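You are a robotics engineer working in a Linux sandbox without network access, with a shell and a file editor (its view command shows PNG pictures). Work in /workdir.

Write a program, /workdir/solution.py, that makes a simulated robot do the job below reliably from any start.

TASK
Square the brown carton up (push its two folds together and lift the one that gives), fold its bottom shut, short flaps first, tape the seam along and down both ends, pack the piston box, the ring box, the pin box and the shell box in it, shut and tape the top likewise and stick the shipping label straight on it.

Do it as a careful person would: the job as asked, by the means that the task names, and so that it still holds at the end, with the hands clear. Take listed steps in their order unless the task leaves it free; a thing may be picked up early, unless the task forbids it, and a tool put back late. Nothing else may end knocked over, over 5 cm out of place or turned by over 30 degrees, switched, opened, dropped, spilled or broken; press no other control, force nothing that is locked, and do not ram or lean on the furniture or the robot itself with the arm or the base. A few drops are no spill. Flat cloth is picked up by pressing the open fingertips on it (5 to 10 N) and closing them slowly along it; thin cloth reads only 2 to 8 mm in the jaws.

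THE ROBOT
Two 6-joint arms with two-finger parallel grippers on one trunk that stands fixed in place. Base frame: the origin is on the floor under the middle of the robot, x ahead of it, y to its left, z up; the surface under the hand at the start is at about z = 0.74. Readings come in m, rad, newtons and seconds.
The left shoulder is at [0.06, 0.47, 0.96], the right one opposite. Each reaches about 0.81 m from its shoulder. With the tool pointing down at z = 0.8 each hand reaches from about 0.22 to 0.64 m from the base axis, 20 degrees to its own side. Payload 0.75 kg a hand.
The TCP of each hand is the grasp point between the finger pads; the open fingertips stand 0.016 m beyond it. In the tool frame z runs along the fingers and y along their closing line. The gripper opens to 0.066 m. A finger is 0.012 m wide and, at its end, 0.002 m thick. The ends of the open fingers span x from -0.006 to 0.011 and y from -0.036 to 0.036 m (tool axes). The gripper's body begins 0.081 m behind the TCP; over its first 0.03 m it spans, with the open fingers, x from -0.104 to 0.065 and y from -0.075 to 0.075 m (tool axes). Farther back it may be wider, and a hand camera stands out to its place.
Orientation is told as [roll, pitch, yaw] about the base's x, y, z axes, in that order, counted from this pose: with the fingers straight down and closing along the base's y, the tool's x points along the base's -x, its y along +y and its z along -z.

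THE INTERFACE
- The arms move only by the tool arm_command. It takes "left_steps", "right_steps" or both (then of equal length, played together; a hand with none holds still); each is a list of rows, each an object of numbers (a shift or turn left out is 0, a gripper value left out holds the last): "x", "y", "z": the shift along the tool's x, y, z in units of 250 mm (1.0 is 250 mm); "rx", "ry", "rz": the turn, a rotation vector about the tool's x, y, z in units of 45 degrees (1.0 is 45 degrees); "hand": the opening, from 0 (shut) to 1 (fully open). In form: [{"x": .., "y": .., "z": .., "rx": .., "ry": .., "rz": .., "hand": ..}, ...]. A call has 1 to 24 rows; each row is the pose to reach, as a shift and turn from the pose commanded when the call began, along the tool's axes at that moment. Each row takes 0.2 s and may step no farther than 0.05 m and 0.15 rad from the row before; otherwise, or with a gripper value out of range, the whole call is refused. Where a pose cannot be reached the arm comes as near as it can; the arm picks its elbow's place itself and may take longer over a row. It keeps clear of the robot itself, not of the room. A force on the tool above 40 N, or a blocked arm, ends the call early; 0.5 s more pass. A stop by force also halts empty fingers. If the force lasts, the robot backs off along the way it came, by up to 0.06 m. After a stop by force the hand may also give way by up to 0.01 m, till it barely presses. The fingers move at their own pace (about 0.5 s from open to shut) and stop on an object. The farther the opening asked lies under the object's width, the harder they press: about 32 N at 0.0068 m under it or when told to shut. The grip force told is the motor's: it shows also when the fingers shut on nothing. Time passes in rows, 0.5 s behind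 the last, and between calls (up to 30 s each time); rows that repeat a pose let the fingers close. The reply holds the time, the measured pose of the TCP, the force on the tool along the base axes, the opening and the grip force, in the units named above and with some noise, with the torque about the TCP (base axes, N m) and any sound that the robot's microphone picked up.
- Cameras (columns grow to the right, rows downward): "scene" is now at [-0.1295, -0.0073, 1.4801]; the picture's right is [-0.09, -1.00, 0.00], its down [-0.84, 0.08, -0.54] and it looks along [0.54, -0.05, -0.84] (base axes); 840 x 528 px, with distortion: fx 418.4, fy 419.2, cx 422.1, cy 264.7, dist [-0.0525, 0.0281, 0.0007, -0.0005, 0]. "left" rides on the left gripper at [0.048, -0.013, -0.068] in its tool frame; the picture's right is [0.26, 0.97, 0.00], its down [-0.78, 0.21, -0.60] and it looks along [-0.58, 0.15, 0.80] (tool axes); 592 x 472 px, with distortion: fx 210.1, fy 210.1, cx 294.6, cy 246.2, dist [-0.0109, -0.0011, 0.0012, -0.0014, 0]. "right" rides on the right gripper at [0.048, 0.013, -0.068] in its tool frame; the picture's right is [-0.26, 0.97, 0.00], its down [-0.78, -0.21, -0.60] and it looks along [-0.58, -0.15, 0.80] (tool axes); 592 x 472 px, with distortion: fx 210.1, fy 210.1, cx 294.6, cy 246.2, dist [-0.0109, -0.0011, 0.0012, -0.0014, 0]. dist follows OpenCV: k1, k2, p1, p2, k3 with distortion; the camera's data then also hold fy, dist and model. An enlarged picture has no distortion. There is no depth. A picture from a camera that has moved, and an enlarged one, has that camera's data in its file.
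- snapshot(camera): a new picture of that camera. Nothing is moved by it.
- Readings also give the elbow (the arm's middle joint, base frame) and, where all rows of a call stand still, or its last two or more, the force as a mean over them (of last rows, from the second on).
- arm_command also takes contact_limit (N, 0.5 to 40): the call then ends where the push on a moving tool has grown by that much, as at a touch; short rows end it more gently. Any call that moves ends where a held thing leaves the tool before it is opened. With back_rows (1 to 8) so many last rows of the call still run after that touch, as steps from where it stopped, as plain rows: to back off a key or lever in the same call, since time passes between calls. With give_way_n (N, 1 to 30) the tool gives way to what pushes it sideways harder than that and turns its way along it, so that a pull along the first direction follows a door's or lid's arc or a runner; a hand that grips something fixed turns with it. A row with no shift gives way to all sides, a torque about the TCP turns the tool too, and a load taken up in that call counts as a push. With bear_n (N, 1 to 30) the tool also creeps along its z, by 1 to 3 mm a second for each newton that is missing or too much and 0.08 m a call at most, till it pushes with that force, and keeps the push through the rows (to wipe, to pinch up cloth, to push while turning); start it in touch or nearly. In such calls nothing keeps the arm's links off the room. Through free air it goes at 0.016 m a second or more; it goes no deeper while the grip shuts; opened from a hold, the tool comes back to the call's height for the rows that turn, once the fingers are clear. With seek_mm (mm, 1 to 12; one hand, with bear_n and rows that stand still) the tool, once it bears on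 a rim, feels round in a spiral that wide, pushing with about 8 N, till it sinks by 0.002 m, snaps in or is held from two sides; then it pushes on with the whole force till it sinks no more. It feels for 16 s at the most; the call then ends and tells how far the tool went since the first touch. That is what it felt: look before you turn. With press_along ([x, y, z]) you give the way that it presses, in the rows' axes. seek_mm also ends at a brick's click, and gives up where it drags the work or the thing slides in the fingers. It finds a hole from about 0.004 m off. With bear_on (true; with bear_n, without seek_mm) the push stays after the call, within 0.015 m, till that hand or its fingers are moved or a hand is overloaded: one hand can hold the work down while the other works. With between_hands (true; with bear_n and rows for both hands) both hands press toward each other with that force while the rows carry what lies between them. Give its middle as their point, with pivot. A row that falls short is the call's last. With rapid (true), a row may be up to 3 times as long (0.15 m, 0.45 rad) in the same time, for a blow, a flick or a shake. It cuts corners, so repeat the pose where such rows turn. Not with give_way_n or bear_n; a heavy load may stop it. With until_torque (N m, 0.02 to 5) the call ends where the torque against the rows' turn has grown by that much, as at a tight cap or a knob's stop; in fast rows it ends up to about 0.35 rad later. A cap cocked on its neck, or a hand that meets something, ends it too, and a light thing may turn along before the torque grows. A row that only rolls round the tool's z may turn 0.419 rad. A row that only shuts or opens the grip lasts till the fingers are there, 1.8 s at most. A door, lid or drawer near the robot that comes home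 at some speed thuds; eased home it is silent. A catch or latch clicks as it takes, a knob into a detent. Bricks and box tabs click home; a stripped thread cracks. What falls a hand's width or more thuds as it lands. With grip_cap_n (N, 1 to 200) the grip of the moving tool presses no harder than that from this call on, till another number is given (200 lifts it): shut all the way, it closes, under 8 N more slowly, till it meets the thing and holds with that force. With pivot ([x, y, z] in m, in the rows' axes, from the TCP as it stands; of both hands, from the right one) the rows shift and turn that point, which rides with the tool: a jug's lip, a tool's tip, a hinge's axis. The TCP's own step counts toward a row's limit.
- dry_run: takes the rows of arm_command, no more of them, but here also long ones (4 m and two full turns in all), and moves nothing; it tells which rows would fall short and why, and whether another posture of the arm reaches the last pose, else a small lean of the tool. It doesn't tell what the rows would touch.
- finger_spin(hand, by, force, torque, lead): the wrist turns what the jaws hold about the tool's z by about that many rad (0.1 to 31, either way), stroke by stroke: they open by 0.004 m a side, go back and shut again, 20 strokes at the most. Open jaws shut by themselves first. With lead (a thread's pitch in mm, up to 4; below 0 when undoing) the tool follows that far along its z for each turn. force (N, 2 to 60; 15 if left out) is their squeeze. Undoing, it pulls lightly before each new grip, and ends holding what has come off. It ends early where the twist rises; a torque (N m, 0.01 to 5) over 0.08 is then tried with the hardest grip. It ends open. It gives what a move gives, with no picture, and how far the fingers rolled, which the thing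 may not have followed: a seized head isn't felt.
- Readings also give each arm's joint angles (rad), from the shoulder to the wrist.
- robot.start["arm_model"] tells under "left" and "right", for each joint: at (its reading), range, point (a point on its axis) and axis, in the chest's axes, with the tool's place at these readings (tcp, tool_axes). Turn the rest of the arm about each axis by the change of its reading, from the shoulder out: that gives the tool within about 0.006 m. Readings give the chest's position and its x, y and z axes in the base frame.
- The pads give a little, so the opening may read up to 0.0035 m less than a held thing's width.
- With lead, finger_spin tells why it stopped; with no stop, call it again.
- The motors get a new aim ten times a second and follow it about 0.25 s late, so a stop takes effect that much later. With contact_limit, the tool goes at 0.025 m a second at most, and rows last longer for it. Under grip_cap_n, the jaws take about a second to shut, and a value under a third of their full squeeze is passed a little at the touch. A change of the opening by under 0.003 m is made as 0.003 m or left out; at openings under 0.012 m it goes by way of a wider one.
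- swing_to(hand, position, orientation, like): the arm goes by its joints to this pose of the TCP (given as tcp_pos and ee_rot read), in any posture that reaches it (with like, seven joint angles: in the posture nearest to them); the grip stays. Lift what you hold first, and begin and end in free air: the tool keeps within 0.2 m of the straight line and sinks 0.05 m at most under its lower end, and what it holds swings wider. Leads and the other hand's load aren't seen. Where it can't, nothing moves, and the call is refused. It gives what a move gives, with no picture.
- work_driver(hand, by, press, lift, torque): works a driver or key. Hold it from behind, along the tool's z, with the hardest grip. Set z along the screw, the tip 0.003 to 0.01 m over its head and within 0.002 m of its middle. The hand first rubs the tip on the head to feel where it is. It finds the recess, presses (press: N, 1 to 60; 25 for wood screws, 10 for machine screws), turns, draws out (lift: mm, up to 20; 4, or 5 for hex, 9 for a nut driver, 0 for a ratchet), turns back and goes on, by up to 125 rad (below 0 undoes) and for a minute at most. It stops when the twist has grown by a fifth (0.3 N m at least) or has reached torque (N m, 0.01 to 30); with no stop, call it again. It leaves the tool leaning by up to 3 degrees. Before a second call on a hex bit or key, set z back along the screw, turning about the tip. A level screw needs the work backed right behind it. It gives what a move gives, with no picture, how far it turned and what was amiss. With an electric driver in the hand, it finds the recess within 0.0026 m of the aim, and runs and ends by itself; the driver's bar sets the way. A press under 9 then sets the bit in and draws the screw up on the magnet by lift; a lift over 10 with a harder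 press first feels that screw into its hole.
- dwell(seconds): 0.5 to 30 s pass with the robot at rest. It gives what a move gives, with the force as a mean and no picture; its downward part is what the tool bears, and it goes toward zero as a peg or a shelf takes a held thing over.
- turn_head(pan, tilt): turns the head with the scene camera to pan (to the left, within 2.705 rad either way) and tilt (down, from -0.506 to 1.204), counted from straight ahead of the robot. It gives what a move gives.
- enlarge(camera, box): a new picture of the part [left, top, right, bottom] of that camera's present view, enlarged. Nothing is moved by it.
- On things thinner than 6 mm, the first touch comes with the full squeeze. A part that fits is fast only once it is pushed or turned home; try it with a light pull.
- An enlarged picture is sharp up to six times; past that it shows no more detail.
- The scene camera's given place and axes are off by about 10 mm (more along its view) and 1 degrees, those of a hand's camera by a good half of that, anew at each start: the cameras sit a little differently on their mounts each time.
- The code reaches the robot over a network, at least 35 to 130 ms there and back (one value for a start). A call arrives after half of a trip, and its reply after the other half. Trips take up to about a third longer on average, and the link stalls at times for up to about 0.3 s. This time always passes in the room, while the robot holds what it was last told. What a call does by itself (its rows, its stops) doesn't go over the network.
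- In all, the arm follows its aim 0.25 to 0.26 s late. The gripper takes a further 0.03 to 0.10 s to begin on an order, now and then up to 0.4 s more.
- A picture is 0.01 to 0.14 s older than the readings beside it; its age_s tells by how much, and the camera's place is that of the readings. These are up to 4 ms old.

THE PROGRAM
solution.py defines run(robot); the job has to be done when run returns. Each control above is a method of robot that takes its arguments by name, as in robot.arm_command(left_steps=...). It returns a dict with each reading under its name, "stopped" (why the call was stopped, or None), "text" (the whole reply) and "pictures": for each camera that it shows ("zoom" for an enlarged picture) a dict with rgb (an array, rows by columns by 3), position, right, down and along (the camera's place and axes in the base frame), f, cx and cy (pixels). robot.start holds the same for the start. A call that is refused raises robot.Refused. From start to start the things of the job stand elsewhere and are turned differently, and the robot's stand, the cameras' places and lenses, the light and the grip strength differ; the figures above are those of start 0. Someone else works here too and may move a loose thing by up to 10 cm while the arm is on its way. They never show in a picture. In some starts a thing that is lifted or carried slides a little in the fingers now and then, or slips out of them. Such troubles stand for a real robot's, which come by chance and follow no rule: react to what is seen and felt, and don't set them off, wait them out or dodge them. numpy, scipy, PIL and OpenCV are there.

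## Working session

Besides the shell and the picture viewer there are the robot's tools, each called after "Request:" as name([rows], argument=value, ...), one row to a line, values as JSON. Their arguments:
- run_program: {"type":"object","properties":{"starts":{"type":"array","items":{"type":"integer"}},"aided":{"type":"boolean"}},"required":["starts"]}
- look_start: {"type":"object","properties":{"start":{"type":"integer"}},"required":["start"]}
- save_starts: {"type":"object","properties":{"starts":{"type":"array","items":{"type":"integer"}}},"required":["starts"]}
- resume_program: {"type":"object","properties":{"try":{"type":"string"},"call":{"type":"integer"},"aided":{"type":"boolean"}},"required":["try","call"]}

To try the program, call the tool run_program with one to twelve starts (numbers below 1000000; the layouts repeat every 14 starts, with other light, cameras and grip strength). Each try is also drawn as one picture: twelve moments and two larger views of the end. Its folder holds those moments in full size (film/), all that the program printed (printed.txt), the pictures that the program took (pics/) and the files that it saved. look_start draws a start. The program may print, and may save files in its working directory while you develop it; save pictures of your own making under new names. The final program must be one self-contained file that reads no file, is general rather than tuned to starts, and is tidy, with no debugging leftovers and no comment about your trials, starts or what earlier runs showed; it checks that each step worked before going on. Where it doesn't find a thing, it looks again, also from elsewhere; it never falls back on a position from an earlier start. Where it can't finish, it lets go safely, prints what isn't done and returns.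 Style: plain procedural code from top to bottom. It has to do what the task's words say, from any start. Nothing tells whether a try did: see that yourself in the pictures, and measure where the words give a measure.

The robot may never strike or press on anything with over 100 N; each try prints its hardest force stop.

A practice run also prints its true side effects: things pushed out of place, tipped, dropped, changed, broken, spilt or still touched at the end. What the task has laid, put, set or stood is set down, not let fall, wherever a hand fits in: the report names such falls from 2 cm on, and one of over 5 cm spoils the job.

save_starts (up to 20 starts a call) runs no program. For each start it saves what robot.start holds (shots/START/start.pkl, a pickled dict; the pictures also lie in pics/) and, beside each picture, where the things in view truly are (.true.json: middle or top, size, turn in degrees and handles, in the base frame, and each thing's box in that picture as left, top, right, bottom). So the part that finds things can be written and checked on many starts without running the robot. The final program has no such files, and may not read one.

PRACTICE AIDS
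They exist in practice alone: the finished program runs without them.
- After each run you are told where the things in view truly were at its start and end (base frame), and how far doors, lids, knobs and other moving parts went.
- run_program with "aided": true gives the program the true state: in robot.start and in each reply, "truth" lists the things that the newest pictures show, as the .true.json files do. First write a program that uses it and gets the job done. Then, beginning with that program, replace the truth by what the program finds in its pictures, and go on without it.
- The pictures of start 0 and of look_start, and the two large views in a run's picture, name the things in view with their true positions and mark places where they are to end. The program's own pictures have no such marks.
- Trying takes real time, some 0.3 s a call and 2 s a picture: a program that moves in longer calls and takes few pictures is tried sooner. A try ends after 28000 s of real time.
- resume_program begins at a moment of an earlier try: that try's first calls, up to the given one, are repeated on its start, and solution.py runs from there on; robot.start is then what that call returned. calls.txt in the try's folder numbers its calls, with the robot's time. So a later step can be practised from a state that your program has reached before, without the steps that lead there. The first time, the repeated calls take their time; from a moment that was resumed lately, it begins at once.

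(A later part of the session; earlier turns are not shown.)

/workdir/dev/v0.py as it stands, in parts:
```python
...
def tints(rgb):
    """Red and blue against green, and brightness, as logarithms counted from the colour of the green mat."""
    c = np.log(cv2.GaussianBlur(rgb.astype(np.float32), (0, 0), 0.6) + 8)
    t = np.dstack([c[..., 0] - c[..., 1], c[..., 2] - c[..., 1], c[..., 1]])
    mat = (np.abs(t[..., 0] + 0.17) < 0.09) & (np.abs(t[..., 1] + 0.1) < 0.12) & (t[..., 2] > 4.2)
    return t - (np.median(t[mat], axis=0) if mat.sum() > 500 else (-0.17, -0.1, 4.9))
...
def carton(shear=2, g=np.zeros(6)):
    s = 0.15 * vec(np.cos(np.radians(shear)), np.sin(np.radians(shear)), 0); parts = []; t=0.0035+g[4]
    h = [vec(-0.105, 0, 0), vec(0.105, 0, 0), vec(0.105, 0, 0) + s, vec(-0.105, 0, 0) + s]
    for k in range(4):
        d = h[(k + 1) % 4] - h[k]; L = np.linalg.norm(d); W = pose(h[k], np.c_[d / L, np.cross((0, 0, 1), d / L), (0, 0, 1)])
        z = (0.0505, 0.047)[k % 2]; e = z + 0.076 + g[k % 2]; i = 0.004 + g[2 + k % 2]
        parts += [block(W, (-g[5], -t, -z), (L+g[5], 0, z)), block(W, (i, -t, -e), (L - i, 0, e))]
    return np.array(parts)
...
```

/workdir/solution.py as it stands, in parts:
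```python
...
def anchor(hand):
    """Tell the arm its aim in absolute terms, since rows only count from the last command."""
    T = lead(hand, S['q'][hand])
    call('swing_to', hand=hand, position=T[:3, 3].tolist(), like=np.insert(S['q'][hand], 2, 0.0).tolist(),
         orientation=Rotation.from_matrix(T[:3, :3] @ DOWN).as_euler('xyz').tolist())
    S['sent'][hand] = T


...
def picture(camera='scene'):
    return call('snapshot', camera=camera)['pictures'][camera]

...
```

```bash
cd /workdir; mkdir -p src; cat > src/a_motion.py <<'E'
"""Erect, tape, pack, shut and label a carton with two soft arms."""
import itertools

import cv2
import numpy as np
from scipy.spatial.transform import Rotation

HANDS = ('left', 'right')
SIDE = {'left': -1.0, 'right': 1.0}
TABLE = 0.74
DOWN = np.diag([-1.0, 1.0, -1.0])
TIP = 0.016
OPEN = 0.066
UPPER_ARM, ARM_OFFSET, FOREARM, HAND_LENGTH = 0.3059, 0.1970, 0.3, 0.1998
JOINT_RANGE = np.array([[-3.05, 3.05], [-1.81, 1.22], [0.4, 3.1], [-3.05, 3.05], [-1.83, 2.19], [-3.05, 3.05]])
PARKED = np.array([0.35, -0.35, 1.6])
# Degrees that each joint yields per newton metre, and degrees that friction holds it back.
OWN_SAG = np.array([0.0, 0.179, 0.07, 0.39, 0.162, 0.0])
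LOAD_SAG = np.array([0.35, 0.25, 0.25, 0.7, 0.35, 3.0])
LINK_FLEX = np.array([0.0, 0.02, 0.0, 0.15, 0.15, 0.0])
JOINT_FRICTION = np.array([0.174, 0.31, 0.12, 0.2, 0.25, 0.18])
GEAR_FRICTION = np.array([0.0, 0.096, 0.068, 0.005, 0.036, 0.0])
NO_LOAD = (0.0, np.zeros(3))

S = {}


class Trouble(Exception):
    """A step that did not work."""


# ---------------------------------------------------------------- geometry

def vec(*a):
    return np.array(a, float)


def unit(v):
    return np.asarray(v, float) / np.linalg.norm(v)


def cos(degrees):
    return np.cos(np.radians(degrees))


def sin(degrees):
    return np.sin(np.radians(degrees))


def wrap(degrees, period=360):
    return (degrees + period / 2) % period - period / 2


def rot(axis, degrees):
    axis = np.eye(3)['xyz'.index(axis)] if isinstance(axis, str) else unit(axis)
    return cv2.Rodrigues(axis * np.radians(degrees))[0]


def pose(p=(0, 0, 0), R=None):
    T = np.eye(4)
    T[:3, 3] = p
    if R is not None:
        T[:3, :3] = R
    return T


def nudge(v):
    return pose(v[:3], cv2.Rodrigues(np.array(v[3:6], float))[0])


def spot(x, y, yaw, height=0.0):
    return pose((x, y, TABLE + height), rot('z', yaw))


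def heading(v):
    return np.degrees(np.arctan2(v[1], v[0]))


def inv(T):
    return pose(-T[:3, :3].T @ T[:3, 3], T[:3, :3].T)


def apply(T, P):
    return np.asarray(P, float) @ T[:3, :3].T + T[:3, 3]


def shifted(T, d):
    return pose(T[:3, 3] + d, T[:3, :3])


def raised(T, height):
    return shifted(T, (0, 0, height))


def turn_between(A, B):
    return Rotation.from_matrix(A[:3, :3].T @ B[:3, :3]).as_rotvec()


def blend(A, B, t):
    return pose(A[:3, 3] + t * (B[:3, 3] - A[:3, 3]), A[:3, :3] @ cv2.Rodrigues(t * turn_between(A, B))[0])


def axes(z, y=None, x=None):
    z = unit(z)
    y = unit(np.cross(z, np.cross(y, z) if x is None else x))
    return np.c_[np.cross(y, z), y, z]


def at_tip(p, R):
    return pose(np.asarray(p, float) - R[:, 2] * TIP, R)


# ---------------------------------------------------------------- the arms' model

def shoulder(hand):
    return vec(0.06, -0.47 * SIDE[hand], 0.96)


def forward(hand, q):
    s, d = SIDE[hand], np.degrees(q)
    turned = rot('z', s * d[0])
    elbow = shoulder(hand) + turned @ rot('y', d[1] + np.degrees(ARM_OFFSET))[:, 2] * UPPER_ARM
    forearm = turned @ rot('y', d[1] + d[2])
    R = forearm @ rot('z', s * d[3]) @ rot('y', d[4]) @ rot('z', s * d[5])
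    return pose(elbow + forearm[:, 2] * FOREARM + R[:, 2] * HAND_LENGTH, R)


def solve(hand, T, wrist):
    """Joint angles for a tool pose, with the wrist bent one way (1) or the other (-1); None if out of reach."""
    s = SIDE[hand]
    w = T[:3, 3] - T[:3, 2] * HAND_LENGTH - shoulder(hand)
    c = (w @ w - UPPER_ARM ** 2 - FOREARM ** 2) / (2 * UPPER_ARM * FOREARM)
    if abs(c) > 1:
        return None
    bend, turn = np.arccos(c), np.arctan2(w[1], w[0])
    upper = np.arctan2(np.hypot(w[0], w[1]), w[2]) - np.arctan2(FOREARM * np.sin(bend), UPPER_ARM + FOREARM * c)
    M = (rot('z', np.degrees(turn)) @ rot('y', np.degrees(upper + bend))).T @ T[:3, :3]
    return vec(s * turn, upper - ARM_OFFSET, bend + ARM_OFFSET, s * np.arctan2(wrist * M[1, 2], wrist * M[0, 2]),
               wrist * np.arccos(np.clip(M[2, 2], -1, 1)), s * np.arctan2(wrist * M[2, 1], -wrist * M[2, 0]))


def weight_torques(hand, q, load=NO_LOAD):
    """The torques on the joints from the arm's own weight and from its load."""
    def energy(q):
        T = forward(hand, q)
        own = 2.0 * UPPER_ARM * np.cos(q[1] + ARM_OFFSET) + 1.66 * FOREARM * np.cos(q[1] + q[2]) + 0.108 * T[2, 2]
        return 9.81 * vec(own, load[0] * apply(T, load[1])[2])

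    return ((np.array([energy(q + d) for d in 1e-4 * np.eye(6)]) - energy(q)) / 1e-4).T


def read_joints(hand):
    return np.delete(S['now'][hand + '_joint angles'], 2)


def joints(hand):
    """The true posture: the motors' readings with their offsets and the links' flex."""
    q = read_joints(hand)
    return q + S['offset'][hand] - np.radians(LINK_FLEX * weight_torques(hand, q, S['load'][hand]).sum(0))


def measured(hand):
    return forward(hand, joints(hand))


def lead(hand, q):
    """The pose to command so that the soft arm comes to the posture q, which becomes its aim."""
    S['way'][hand] = np.clip(S['way'][hand] + (q - S['q'][hand]) / 0.002, -1, 1)
    S['q'][hand], S['aim'][hand] = q, forward(hand, q)
    own, load = weight_torques(hand, q, S['load'][hand])
    friction = 0.9 * S['way'][hand] * (JOINT_FRICTION + GEAR_FRICTION * np.abs(own + load))
    lag = OWN_SAG * own + LOAD_SAG * load + LINK_FLEX * (own + load) + friction
    return forward(hand, q - S['offset'][hand] + np.radians(lag))


def pressing(hand, T, force, point):
    """The aim at which the soft arm, held at T by what it touches, pushes with this force at this point."""
    q = solve(hand, T, np.sign(S['q'][hand][4]))
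    if q is None:
        raise Trouble('the %s arm cannot reach' % hand)
    local = apply(inv(T), point)
    torque = np.array([(apply(forward(hand, q + d), local) - point) @ force for d in 1e-4 * np.eye(6)]) / 1e-4
    return forward(hand, q + np.radians(LOAD_SAG * torque))


def best_posture(hand, path):
    """The posture at the path's first pose from which all of it can be followed, and its room to the joint limits."""
    poses = path[:1]
    for A, B in zip(path, path[1:]):
        n = int(np.ceil(row_count(A, B, 0.2, 1.0)))
        poses += [blend(A, B, (k + 1) / n) for k in range(n)]
    best = (None, -9.0)
    for wrist in (np.sign(S['q'][hand][4]), -np.sign(S['q'][hand][4])):
        qs = [solve(hand, T, wrist) for T in poses]
        if any(q is None for q in qs):
            break
        qs = np.unwrap(qs, axis=0)
        room = min((qs - JOINT_RANGE[:, 0]).min(), (JOINT_RANGE[:, 1] - qs).min(),
                   0.9 - np.abs(np.diff(qs, axis=0)).max(initial=0))
        if room > best[1] and best[1] < 0.15:
            best = (qs[0], room)
    return best


def gripper_points(width):
    """Points on the outside of the fingers, the rail, the two cameras and the wrist, in tool axes."""
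    half = width / 2
    sections = [((-0.002, 0.009), half + 0.002, TIP), ((-0.011, 0.015), half + 0.012, -0.01),
                ((-0.018, 0.021), half + 0.02, -0.032), ((-0.027, 0.027), min(0.075, half + 0.03), -0.055),
                ((-0.025, 0.025), 0.075, -0.081), ((-0.025, 0.025), 0.04, -0.081), ((-0.025, 0.025), 0.075, -0.104),
                ((0.04, 0.064), 0.03, -0.068), ((0.04, 0.064), 0.03, -0.1), ((-0.104, -0.065), 0.025, -0.1),
                ((-0.112, -0.06), 0.025, -0.145), ((-0.035, 0.035), 0.035, -0.17), ((-0.035, 0.035), 0.04, -0.23)]
    return np.array([(x, s * y, z) for xs, y, z in sections for x in xs for s in (-1, 0, 1) if s or z < -0.06])


def distance_to(points, solid):
    """How far the nearest of these points is from a solid, which is a pose and three half sizes."""
    d = np.abs(apply(inv(solid[0]), points)) - solid[1]
    return (np.linalg.norm(np.maximum(d, 0), axis=1) + np.minimum(d.max(1), 0)).min()


def clearance(path, width, solids=()):
    """The least gap between the gripper on this path and the solids, the robot's platform and the table."""
    local = gripper_points(width)
    points = np.vstack([apply(T, local) for T in path])
    platform = (pose((-0.325, 0, 0.536)), vec(0.5, 1.0, 0.3))
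    body = points[np.tile(local[:, 2] < -0.02, len(path))]
    return min([body[:, 2].min() - TABLE] + [distance_to(points, solid) for solid in (platform, *solids)])


def margin(hand, path, width=OPEN, solids=()):
    """How comfortable a path is: 1 with ample room for the joints and the gripper, below 0 if it cannot be done."""
    gap = clearance(path, width, solids) / 0.015
    return gap if gap < 0 else min(1.0, gap, best_posture(hand, path)[1] / 0.15)


def rolled(path, degrees):
    return [T @ pose(R=rot('z', degrees)) for T in path]


def choose(options, score):
    """The first of the options that is comfortable, else the best that can be done at all."""
    best, best_score = None, 0.0
    for option in options:
        value = score(option)
        if value > best_score + 0.05:
            best, best_score = option, value
        if best_score > 0.95:
            break
    if best is None:
        raise Trouble('no free way for the arms')
    return best


# ---------------------------------------------------------------- moving

def call(name, **args):
    reply = getattr(S['robot'], name)(**args)
    if 'clock' in reply:
        S['now'] = reply
    S['heard'] += ' '.join(line for line in reply['text'].split('\n') if 'heard' in line)
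    return reply


def halted():
    """At the start and after a stop, the command of each arm is the pose that it reads."""
    for hand in HANDS:
        turn = Rotation.from_euler('xyz', S['now'][hand + '_ee_rot']).as_matrix()
        S['sent'][hand] = pose(S['now'][hand + '_tcp_pos'], turn @ DOWN)
        S['q'][hand], S['aim'][hand] = joints(hand), measured(hand)


def row_count(A, B, speed, turn):
    return max(np.linalg.norm(B[:3, 3] - A[:3, 3]) / speed, np.linalg.norm(turn_between(A, B)) / turn) / 0.2


def play(paths, grips=None, **options):
    """Lead the arms through rows of postures, 24 to a call. Returns why they stopped, or None."""
    rows = {hand: [] for hand in paths}
    last = {hand: S['sent'][hand] for hand in paths}
    for postures in zip(*paths.values()):
        to = {hand: lead(hand, q) for hand, q in zip(paths, postures)}
        n = max(1, int(np.ceil(max(row_count(last[hand], to[hand], 0.24, 0.72) for hand in paths))))
        for hand in paths:
            rows[hand] += [blend(last[hand], to[hand], (k + 1) / n) for k in range(n)]
        last = to
    for first in range(0, len(rows[hand]), 24):
        args = {hand + '_steps': [] for hand in paths}
        for hand in paths:
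            for T in rows[hand][first:first + 24]:
                d = inv(S['sent'][hand]) @ T
                values = np.r_[d[:3, 3] / 0.25, turn_between(np.eye(4), d) / (np.pi / 4)]
                row = dict(zip(('x', 'y', 'z', 'rx', 'ry', 'rz'), values.tolist()))
                if grips and hand in grips:
                    row['hand'] = float(np.clip(grips[hand] / OPEN, 0, 1))
                args[hand + '_steps'].append(row)
            S['sent'][hand] = T
        stopped = call('arm_command', **args, **options)['stopped']
        if stopped:
            halted()
            return stopped
    return None


def move(goals, speed=0.15, grips=None, turn=0.5, **options):
    """Straight moves through the given poses, all hands in step. Returns why they stopped, or None."""
    goals = {hand: goal if isinstance(goal, list) else [goal] for hand, goal in goals.items()}
    last = {hand: S['aim'][hand] for hand in goals}
    paths = {hand: [S['q'][hand]] for hand in goals}
    for i in range(max(len(goal) for goal in goals.values())):
        to = {hand: goal[min(i, len(goal) - 1)] for hand, goal in goals.items()}
        n = max(1, int(np.ceil(max(row_count(last[hand], to[hand], speed, turn) for hand in goals))))
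        for hand, path in paths.items():
            for k in range(n):
                q = solve(hand, blend(last[hand], to[hand], (k + 1) / n), np.sign(path[-1][4]))
                if q is None:
                    raise Trouble('the %s arm cannot reach' % hand)
                path.append(np.unwrap([path[-1], q], axis=0)[1])
        last = to
    return play({hand: path[1:] for hand, path in paths.items()}, grips, **options)


def swing(goals, speed=0.22, grips=None):
    """Move through the given postures along straight lines in joint space, all hands in step."""
    paths = {}
    for hand, postures in goals.items():
        path = [S['q'][hand]]
        for q in np.atleast_2d(postures):
            line = [forward(hand, between) for between in np.linspace(path[-1], q, 7)]
            n = sum(row_count(A, B, speed, 0.65) for A, B in zip(line, line[1:]))
            n = max(1, int(np.ceil(max(n, np.abs(q - path[-1]).max() / 0.16))))
            path += list(np.linspace(path[-1], q, n + 1)[1:])
        paths[hand] = path[1:]
    n = max(len(path) for path in paths.values())
    stopped = play({hand: path + path[-1:] * (n - len(path)) for hand, path in paths.items()}, grips)
    for hand in goals:
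        if not stopped and np.abs(joints(hand) - S['q'][hand]).max() > 0.15:
            anchor(hand)
    return stopped


def anchor(hand):
    """Tell the arm its aim and posture in absolute terms, since rows only count from the last command."""
    T = lead(hand, S['q'][hand])
    call('swing_to', hand=hand, position=T[:3, 3].tolist(), like=np.insert(S['q'][hand], 2, 0.0).tolist(),
         orientation=Rotation.from_matrix(T[:3, :3] @ DOWN).as_euler('xyz').tolist())
    S['sent'][hand] = T


def parking(q):
    return np.r_[PARKED, q[3:]]


def park(*hands):
    """Take the hands up and aside, out of the head camera's way."""
    away = [hand for hand in hands or HANDS if np.abs(S['q'][hand][:3] - PARKED).max() > 0.05]
    if away:
        swing({hand: parking(S['q'][hand]) for hand in away})


def route(hand, q):
    """Postures that lead to q: directly if the gripper keeps its height, else by way of the parking place."""
    now = S['q'][hand]
    points = gripper_points(OPEN)
    lows = [apply(forward(hand, between), points)[:, 2].min() for between in np.linspace(now, q, 9)]
    if np.abs(q - now)[3:].max() < 1.6 and min(lows) > min(lows[0], lows[-1], TABLE + 0.28) - 0.01:
        return [q]
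    return [parking(now), parking(q), q]


def goto(paths, grips=None):
    """Bring each hand to the first pose of its path, in a posture from which it can follow the rest."""
    goals = {}
    for hand, path in paths.items():
        q, room = best_posture(hand, path)
        if room < 0:
            raise Trouble('the %s arm cannot reach' % hand)
        goals[hand] = route(hand, q)
    if swing(goals, grips=grips):
        raise Trouble('a hand met something on its way')


def grip(hand, width, **options):
    return play({hand: [S['q'][hand]] * 3}, {hand: width}, **options)
E
cat > src/b_vision.py <<'E'


# ---------------------------------------------------------------- seeing

def tints(rgb):
    """Red and blue against green, and brightness, as logarithms counted from the colour of the green mat."""
    c = np.log(cv2.GaussianBlur(rgb.astype(np.float32), (0, 0), 0.6) + 8)
    t = np.dstack([c[..., 0] - c[..., 1], c[..., 2] - c[..., 1], c[..., 1]])
    mat = (np.abs(t[..., 0] + 0.17) < 0.09) & (np.abs(t[..., 1] + 0.1) < 0.12) & (t[..., 2] > 4.2)
    return (t - (np.median(t[mat], axis=0) if mat.sum() > 2000 else (-0.17, -0.1, 4.9))).transpose(2, 0, 1)


def digest(picture, camera):
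    """A picture's lens, its camera's true pose and its masks of colours."""
    left, _, right = np.linalg.svd(np.c_[picture['right'], picture['down'], picture['along']])
    given = pose(picture['position'], left @ right)
    arm = measured(camera) @ inv(forward(camera, read_joints(camera))) if camera in HANDS else np.eye(4)
    red, blue, light = tints(picture['rgb'])
    return dict(
        pose=arm @ given @ S['mount'][camera], dist=np.array(picture.get('dist', np.zeros(5)), float),
        K=np.array([[picture['f'], 0, picture['cx']], [0, picture.get('fy', picture['f']), picture['cy']], [0, 0, 1.0]]),
        foreign=np.maximum(np.hypot(red, blue) / 0.44, np.maximum(-light / 1.1, light / 0.9)),
        mat=(np.abs(red) < 0.08) & (np.abs(blue) < 0.08) & (light > -0.55) & (light < 0.45),
        brown=(red > 0.27) & (red < 0.5) & (blue < -0.1) & (blue > -0.42) & (light > -0.8),
        orange=(red > 0.44) & (red < 0.85) & (blue < -0.42) & (light > -1.0),
        yellow=(red > 0.15) & (red < 0.44) & (blue < -0.55) & (light > -0.4),
        red=(red > 0.8) & (blue > -0.4), blue=(blue > 0.35) & (red < 0.05), green=(red < -0.28) & (blue < 0),
        white=(np.abs(red - 0.17) < 0.12) & (np.abs(blue - 0.09) < 0.14) & (light > 0.3), dark=light < -0.55)


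def look(camera='scene'):
    return digest(call('snapshot', camera=camera)['pictures'][camera], camera)


def look_closely(point, radius):
    """An enlarged picture from the head camera of what lies within the radius of a point."""
    head = S['head']
    centre = pixels(head, [point])[0]
    half = vec(1.3, 1) * max(radius * head['K'][0, 0] / np.linalg.norm(point - head['pose'][:3, 3]), 40)
    box = np.clip([centre - half, centre + half], 0, np.subtract(head['mat'].shape[::-1], 1)).astype(int)
    if (box[1] - box[0]).min() < 20:
        raise Trouble('a thing is out of sight')
    return digest(call('enlarge', camera='scene', box=box.ravel().tolist())['pictures']['zoom'], 'scene')


def pixels(view, points):
    local = apply(inv(view['pose']), points)
    local[:, 2] = np.maximum(local[:, 2], 0.3 * np.linalg.norm(local[:, :2], axis=1) + 1e-6)
    return cv2.projectPoints(local, np.zeros(3), np.zeros(3), view['K'], view['dist'])[0][:, 0]


def rays(view, uv):
    """Unit directions, in the camera's axes, through these pixels."""
    if not len(uv):
        return np.zeros((0, 3))
    flat = cv2.undistortPoints(np.array(uv, float).reshape(-1, 1, 2), view['K'], view['dist'])[:, 0]
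    return np.c_[flat, np.ones(len(flat))] / np.sqrt(1 + (flat ** 2).sum(1))[:, None]


def on_level(view, uv, height):
    """Where these pixels lie if they show something at this height over the table."""
    way, eye = rays(view, uv) @ view['pose'][:3, :3].T, view['pose'][:3, 3]
    return eye + way * ((TABLE + height - eye[2]) / np.minimum(way[:, 2], -0.01))[:, None]


def grown(mask, n):
    return cv2.dilate(mask.astype(np.uint8), np.ones((2 * n + 1, 2 * n + 1), np.uint8)) > 0


def shrunk(mask, n):
    return ~grown(~mask, n)


def coords(mask):
    return np.argwhere(mask)[:, ::-1]


def blobs(mask, least=20):
    """The connected parts of a mask, largest first."""
    _, labels, stats, _ = cv2.connectedComponentsWithStats(mask.astype(np.uint8))
    areas = stats[1:, cv2.CC_STAT_AREA]
    return [labels == i + 1 for i in np.argsort(-areas)[:12] if areas[i] >= least]


def outline(view, mask, count=250):
    """Rays to the border between the mat and the thing that the mask shows."""
    n = 3 if view['K'][0, 0] < 500 else 5
    wanted = grown(shrunk(view['mat'], 1), n + 1) & grown(mask, n)
    level, points = view['foreign'] - 0.5, []
    for a, b, way in ((level[:, :-1], level[:, 1:], (1, 0)), (level[:-1], level[1:], (0, 1))):
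        i, j = np.nonzero((a * b < 0) & wanted[:a.shape[0], :a.shape[1]])
        points.append(np.c_[j, i] + np.outer(a[i, j] / (a[i, j] - b[i, j]), way))
    points = np.vstack(points)
    return rays(view, points[::len(points) // count + 1])


def block(T, low, high):
    return apply(T, list(itertools.product(*zip(low, high))))


def disc(T, centre, radius, width):
    return apply(T, [(centre[0] + radius * cos(a), centre[1] + radius * sin(a), z)
                     for a in range(0, 360, 15) for z in (-width / 2, width / 2)])


def drawn(view, parts):
    """The mask that these convex parts would fill in a picture."""
    mask = np.zeros(view['mat'].shape, np.uint8)
    for part in parts:
        cv2.fillConvexPoly(mask, cv2.convexHull(np.clip(pixels(view, part), -5000, 5000).round().astype(np.int32)), 1)
    return mask > 0


def agreement(view, mask, parts):
    """How well the parts cover the mask and nothing of the mat, from 0 to 1."""
    model = drawn(view, parts)
    hit = (model & mask).sum()
    return hit / max(1, hit + (mask & ~model).sum() + (model & view['mat']).sum())


def nearest_edges(directions, parts):
    """For each ray, the two corners of the nearest edge in the outline of convex parts given in the camera's axes."""
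    facing = axes(np.vstack(parts).mean(0), x=(1, 0, 0))
    least, pairs, first = np.full(len(directions), np.inf), np.zeros((len(directions), 2), int), 0
    for part in parts:
        flat = part @ facing
        a = cv2.convexHull((flat[:, :2] / flat[:, 2:]).astype(np.float32), returnPoints=False)[:, 0]
        b = np.roll(a, -1)
        normals = np.cross(part[b], part[a])
        outside = directions @ (normals / (np.linalg.norm(normals, axis=1)[:, None] + 1e-12)).T
        better = outside.max(1) < least
        least[better] = outside.max(1)[better]
        pairs[better] = first + np.c_[a, b][outside.argmax(1)[better]]
        first += len(part)
    return pairs


def fit(outlines, model, start, spread, reach=0.03):
    """Fit a model's numbers to outlines. model(numbers) gives convex parts and a camera pose for each outline.

    Returns the numbers and the share of the outlines' points that lie on the model's outline."""
    start, spread = np.array(start, float), np.array(spread, float)

    def misses(x, pairs):
        parts, cameras = model(start + x * spread)
        corners, found = np.vstack(parts), []
        for directions, T, pair in zip(outlines, cameras, pairs):
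            local = apply(inv(T), corners)
            normals = np.cross(local[pair[:, 1]], local[pair[:, 0]])
            found.append((normals * directions).sum(1) / (np.linalg.norm(normals, axis=1) + 1e-12)
                         * np.linalg.norm(local.mean(0)))
        return np.concatenate(found)

    x = np.zeros(len(start))
    for scale in np.geomspace(reach, 0.001, 4 + int(2.5 * np.log(reach / 0.001))):
        parts, cameras = model(start + x * spread)
        pairs = [nearest_edges(directions, [apply(inv(T), part) for part in parts])
                 for directions, T in zip(outlines, cameras)]
        miss = misses(x, pairs)
        weight = 1 / (1 + (miss / scale / 2) ** 2) / max(0.003, scale)
        slope = np.array([(misses(x + d, pairs) - miss) * weight / 1e-3 for d in 1e-3 * np.eye(len(x))]).T
        x -= np.linalg.solve(slope.T @ slope + np.eye(len(x)), slope.T @ (miss * weight) + x)
    return start + x * spread, np.mean(np.abs(misses(x, pairs)) < 0.0025)


def best_fit(view, mask, model, starts, spread, reach=0.02):
    """Fit parts to one picture from several starts. Returns the best numbers and their quality from 0 to 1."""
    directions = outline(view, mask)
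    if len(directions) < 25:
        return None, 0.0
    best = (None, 0.0)
    for start in starts:
        numbers, share = fit([directions], lambda x: (model(x), [view['pose']]), start, spread, reach)
        quality = share * agreement(view, mask, model(numbers))
        if quality > best[1]:
            best = (numbers, quality)
    return best


def centred(view, mask, model, start, height):
    """The start numbers, shifted in x and y so that the model's silhouette has the mask's middle."""
    start = np.array(start, float)
    middle = on_level(view, [coords(mask).mean(0)], height)[0]
    start[:2] += (middle - np.vstack(model(start)).mean(0))[:2]
    own = coords(drawn(view, model(start)))
    if len(own):
        start[:2] += (middle - on_level(view, [own.mean(0)], height)[0])[:2]
    return start


def on_bench(point):
    return 0.17 < point[0] < 0.82 and -0.8 < point[1] < 0.62


# ---------------------------------------------------------------- the things

LENGTH, WIDTH, CARD, FLAP = 0.21, 0.15, 0.0037, 0.0762
LONG_WALL, SHORT_WALL = 0.101, 0.094
BOXES = {'piston box': ('blue', (0.054, 0.054, 0.052)), 'ring box': ('red', (0.056, 0.056, 0.020)),
         'pin box': ('green', (0.056, 0.028, 0.024)), 'shell box': ('yellow', (0.050, 0.040, 0.028))}
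ROLLER = vec(0.235, -0.0335, 0)
ROLL, ROLL_RADIUS = vec(0.125, 0.0245, 0), 0.055
LABEL_SIZE, FEEDER_HEIGHT = (0.114, 0.076), 0.075


def carton_parts(T, shear=90, upper=(0, 0, 0, 0), lower=(0, 0, 0, 0)):
    """Walls and flaps of the carton. T is the middle of the tube, z along it; the flaps' angles count inward."""
    side = WIDTH * vec(cos(shear), sin(shear), 0)
    hinges = [vec(x * LENGTH / 2, 0, 0) + y * side / 2 for x, y in ((-1, -1), (1, -1), (1, 1), (-1, 1))]
    parts = []
    for k in range(4):
        length, half = ((LENGTH, LONG_WALL / 2), (WIDTH, SHORT_WALL / 2))[k % 2]
        wall = T @ pose(hinges[k], axes((0, 0, 1), x=hinges[(k + 1) % 4] - hinges[k]))
        parts.append(block(wall, (-0.001, -CARD, -half), (length + 0.001, 0, half)))
        for way, angle in ((1, upper[k]), (-1, lower[k])):
            hinge = wall @ pose((0, 0, way * half), rot('x', -way * angle))
            parts.append(block(hinge, (0.0027, -CARD, 0), (length - 0.0027, 0, way * FLAP)))
    return parts


def lying(x, y, yaw, shear):
    """The middle of the tube when it lies on the long wall whose middle is at x, y."""
    return spot(x, y, yaw, CARD) @ pose(R=rot('x', 90)) @ pose(WIDTH / 2 * vec(cos(shear), sin(shear), 0))


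def flat_parts(x):
    return carton_parts(lying(*x[:3], 2), 2)


def carton_mask(view, around=None, radius=0.3):
    """The largest brown patch on the bench, with the tape on it."""
    brown = shrunk(view['brown'], 1)
    for patch in blobs(grown(brown, 4), 1500):
        middle = on_level(view, [coords(patch).mean(0)], 0.05)[0]
        if on_bench(middle) and (around is None or np.linalg.norm(middle[:2] - around[:2]) < radius):
            return patch & brown
    raise Trouble('the carton is not in sight')


def find_flat_carton():
    """Where the flat carton lies: x, y and yaw of its lowest wall. The slits show which way round it is."""
    view = look()
    view = look_closely(on_level(view, [coords(carton_mask(view)).mean(0)], 0)[0], 0.25)
    mask = carton_mask(view)
    corners = cv2.boxPoints(cv2.minAreaRect(on_level(view, coords(mask)[::7], 0.01)[:, :2].astype(np.float32)))
    yaw = heading(max(corners[1] - corners[0], corners[2] - corners[1], key=np.linalg.norm))
    results = []
    for turn in (yaw, yaw + 180):
        x, quality = best_fit(view, mask, flat_parts, [centred(view, mask, flat_parts, (0, 0, wrap(turn)), 0.01)],
                              (0.05, 0.05, 10))
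        if x is not None:
            slits = [block(spot(*x), (0.042, s * 0.06, 0.012), (0.048, s * 0.12, 0.012)) for s in (-1, 1)]
            results.append((quality + view['foreign'][drawn(view, slits) & view['dark']].size
                            / max(1, drawn(view, slits).sum()), quality, x))
    if not results or max(results, key=lambda r: r[0])[1] < 0.4:
        raise Trouble('the flat carton is not in sight')
    return max(results, key=lambda r: r[0])[2]


def box_mask(view, patch):
    """A patch of a box's colour together with the white label inside it."""
    filled = cv2.fillConvexPoly(np.zeros(patch.shape, np.uint8), cv2.convexHull(coords(patch).astype(np.int32)), 1)
    return (filled > 0) & ~view['mat']


def box_patches(view, name):
    """Patches that may be this box, with their places."""
    colour, size = BOXES[name]
    join = int(0.006 * view['K'][0, 0] / (view['pose'][2, 3] - TABLE)) + 1
    for patch in blobs(grown(view[colour], join)):
        mask = box_mask(view, patch & view[colour])
        if mask.sum() > 15:
            place = on_level(view, [coords(mask).mean(0)], size[2] / 2)[0]
            area = mask.sum() * (np.linalg.norm(place - view['pose'][:3, 3]) / view['K'][0, 0]) ** 2
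            if on_bench(place) and 0.0004 < area < 0.012 and (mask & view['white']).sum() > 0.03 * mask.sum():
                yield mask, place


def fit_box(view, name, around, radius):
    """The box near this place as a solid, whichever face it lies on, or None."""
    size = np.array(BOXES[name][1])
    for mask, place in box_patches(view, name):
        if np.linalg.norm((place - around)[:2]) < radius:
            best = (0.35, None)
            for half in (size / 2, size[[0, 2, 1]] / 2, size[[1, 2, 0]] / 2):
                x, quality = best_fit(view, mask, lambda x: [block(spot(*x, half[2]), -half, half)],
                                      [(*place[:2], yaw) for yaw in range(0, 180, 30)], (0.03, 0.03, 60), 0.008)
                if quality > best[0] + (0.1 if best[1] else 0):
                    best = (quality, (spot(*x, half[2]), half))
                if best[0] > 0.7:
                    break
            if best[1]:
                return best[1]
    return None


def find_box(name, view):
    for _, place in box_patches(view, name):
        solid = fit_box(look_closely(place, 0.07), name, place, 0.04)
        if solid:
            return solid
    return None


# ---------------------------------------------------------------- calibration

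def viewpoints(hand, target, count):
    """Postures, as unlike as can be, from which the hand's camera looks at the target, in a short order."""
    options = []
    for bearing, tilt, roll, distance, wrist in itertools.product(
            range(0, 360, 45), (10, 30, 50), range(0, 360, 45), (0.19, 0.25), (1, -1)):
        R = rot('z', heading(target - shoulder(hand)) + bearing) @ rot('y', -tilt) @ DOWN @ rot('z', roll)
        T = pose(target - R[:, 2] * distance, R)
        q = solve(hand, T, wrist)
        if q is not None and np.abs(JOINT_RANGE - q[:, None]).min() > 0.2 and abs(q[4]) > 0.3 and T[2, 3] > 0.89 \
                and np.all(q > JOINT_RANGE[:, 0]) and np.all(q < JOINT_RANGE[:, 1]) and clearance([T], OPEN) > 0.04:
            options.append(q)
    if len(options) < count:
        raise Trouble('the carton lies too far from the %s arm' % hand)
    weighted, picked = np.array(options) * (3, 2, 2, 1, 1.5, 0.5), [0]
    while len(picked) < count:
        picked.append(np.linalg.norm(weighted[:, None] - weighted[picked], axis=2).min(1).argmax())
    order = [S['q'][hand]]
    while picked:
        nearest = min(picked, key=lambda i: np.abs(options[i] - order[-1]).max())
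        picked.remove(nearest)
        order.append(options[nearest])
    return order[1:]


def calibrate():
    """Find the joints' offsets and the cameras' true mounts from many views of the flat carton."""
    before = find_flat_carton()
    target = apply(spot(*before), (WIDTH / 2, 0, 0))
    shots = []
    for hand in HANDS:
        for q in viewpoints(hand, target, 8):
            swing({hand: route(hand, q)}, grips={hand: OPEN})
            call('dwell', seconds=0.5)
            view = look(hand)
            shots.append((hand, joints(hand), inv(measured(hand)) @ view['pose'],
                          outline(view, grown(shrunk(view['brown'], 2), 2))))
        park(hand)
    if np.abs((find_flat_carton() - before) / (0.003, 0.003, 0.7)).max() > 1:
        raise Trouble('the carton was moved')
    view = look_closely(target, 0.25)

    def model(x):
        arms = dict(zip(HANDS, x[9:].reshape(2, 12)))
        return flat_parts(x), [view['pose'] @ nudge(x[3:9])] + [
            forward(hand, q + arms[hand][:6]) @ mount @ nudge(arms[hand][6:]) for hand, q, mount, _ in shots]

    spread = [0.05, 0.05, 10] + [0.012] * 3 + [0.017] * 3 + 2 * ([0.025] * 5 + [0.05] + [0.005] * 3 + [0.01] * 3)
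    x, share = fit([outline(view, carton_mask(view))] + [shot[3] for shot in shots], model,
                   np.r_[before, np.zeros(30)], spread, 0.05)
    if share < 0.7:
        raise Trouble('the views of the carton do not agree')
    S['mount']['scene'] = S['mount']['scene'] @ nudge(x[3:9])
    for hand, arm in zip(HANDS, x[9:].reshape(2, 12)):
        S['offset'][hand] = S['offset'][hand] + arm[:6]
        S['mount'][hand] = S['mount'][hand] @ nudge(arm[6:])
        S['q'][hand] = S['q'][hand] + arm[:6]
        S['aim'][hand] = forward(hand, S['q'][hand])
    S['head'] = look()
    return share


def wake(robot):
    S.update(robot=robot, now=robot.start, heard='', sent={}, aim={}, q={}, load=dict.fromkeys(HANDS, NO_LOAD),
             way=dict.fromkeys(HANDS, np.zeros(6)), offset=dict.fromkeys(HANDS, np.zeros(6)),
             mount=dict.fromkeys(HANDS + ('scene',), np.eye(4)))
    halted()
    call('turn_head', pan=0.0, tilt=0.8)
    for hand in HANDS:
        anchor(hand)
    park()
    S['head'] = look()
E
cat > dev/hooks.py <<'E'


# ======== development hooks
import pickle, os, sys, time
np.set_printoptions(precision=3, suppress=True, linewidth=200)
DEV = {'n': 0, 'truth': {}, 'seen': [], 'pics': 0}
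KNOWN = {'clock', 'chest position', 'chest axes', 'head pan, tilt'} | {h + '_' + k for h in HANDS for k in ('tcp_pos', 'ee_rot', 'wrist_force', 'wrist_torque', 'opening', 'grasp_force', 'joint angles', 'elbow')}
_call = call
def call(name, **args):
    r = _call(name, **args); DEV['n'] += 1
    if 'truth' in r:
        DEV['seen'] = [t['name'] for t in r['truth']]; DEV['truth'].update({t['name']: t for t in r['truth']})
    with open('log.pkl', 'ab') as f:
        pickle.dump((DEV['n'], name, args, {k: v for k, v in r.items() if k != 'pictures'}, {k: S[k] for k in ('aim', 'q', 'offset', 'mount', 'load')}), f)
    who = next((f.name for f in __import__('traceback').extract_stack()[-2::-1] if f.name not in ('play', 'move', 'swing', 'goto', 'grip', 'park', 'call')), '')
    if r.get('stopped'): print('  #%d %s STOPPED: %s' % (DEV['n'], who, r['stopped'][:110]))
    extra = [l for l in r['text'].split('\n') if l.split(':')[0] not in KNOWN and 'allow a turn' not in l and l != 'taken' and 'of its own' not in l and not l.startswith('stop') and 'mean force' not in l]
    if extra: print('  #%d %s: %s' % (DEV['n'], who, ' | '.join(extra)[:230]))
    return r
def mark(tag=''):
    keep = {k: ({a: b for a, b in v.items() if a != 'pictures'} if k == 'now' else v) for k, v in S.items() if k != 'robot'}
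    pickle.dump((keep, DEV), open('state_%d.pkl' % DEV['n'], 'wb')); print('MARK', DEV['n'], tag, 't=%.0f' % S['now']['clock'])
def resume(robot, run, n):
    s, d = pickle.load(open('/workdir/runs/%s/state_%d.pkl' % (run, n), 'rb')); S.update(s); DEV.update(d); S['robot'] = robot
    if 'clock' in robot.start: S['now'] = robot.start
def show(*hands, tag=''):
    for hand in hands or HANDS:
        M = measured(hand); A = S['aim'][hand]; r = S['now']
        print('#%d %s %s' % (DEV['n'], tag, hand[0]), M[:3, 3], 'lag', np.round((A[:3, 3] - M[:3, 3]) * 1000).astype(int), np.round(np.degrees(M[:3, :3] @ turn_between(M, A))).astype(int), 'F', np.round(r[hand + '_wrist_force']).astype(int), 'o %.1f' % (r[hand + '_opening'] * 1000), 'BRANCH' if np.abs(joints(hand) - S['q'][hand]).max() > 0.5 else '')
def angles(tag=''):
    out = ['%s=%.0f' % (''.join(w[0] for w in n.split()[2:]), DEV['truth'][n]['now']) for n in DEV['seen'] if abs(DEV['truth'][n].get('now', 0)) > 1.5]
    c = DEV['truth'].get('brown carton', {})
    print('#%d %s' % (DEV['n'], tag), ' '.join(sorted(out)), c.get('centre'), c.get('yaw'), c.get('tilt'))
def snap(point=None, radius=0.2, tag=''):
    look() if point is None else look_closely(np.array(point, float), radius); angles(tag)
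E
cat > dev/x.sh <<'E'
#!/bin/bash
# x.sh exp.py : solution.py = src + hooks + experiment
cd /workdir; cat src/*.py dev/hooks.py "$@" > solution.py; python3 -m py_compile solution.py
E
cat > dev/e1.py <<'E'
def run(robot):
    wake(robot)
    t0 = time.process_time(); print('share', calibrate(), 'cpu', time.process_time() - t0, [np.degrees(S['offset'][h]).round(1) for h in HANDS]); mark('calibrated')
    x = find_flat_carton(); t = DEV['truth']['brown carton']; print('flat', (x - (*t['centre'][:2], t['yaw'])) * (1000, 1000, 1))
    view = look()
    for name in BOXES:
        t0 = time.process_time(); b = find_box(name, view); t = DEV['truth'][name]
        print(name, b and ((b[0][:3, 3] - t['centre']) * 1000).round(1), b and round(wrap(heading(b[0][:3, 0]) - t['yaw'], 180)), 'cpu %.1f' % (time.process_time() - t0))
    look(); look_closely(np.array(DEV['truth']['red tape gun']['centre']), 0.17); look_closely(np.array(DEV['truth']['shipping label']['centre']), 0.1)
E
dev/x.sh dev/e1.py
```

```text
(no output)
```

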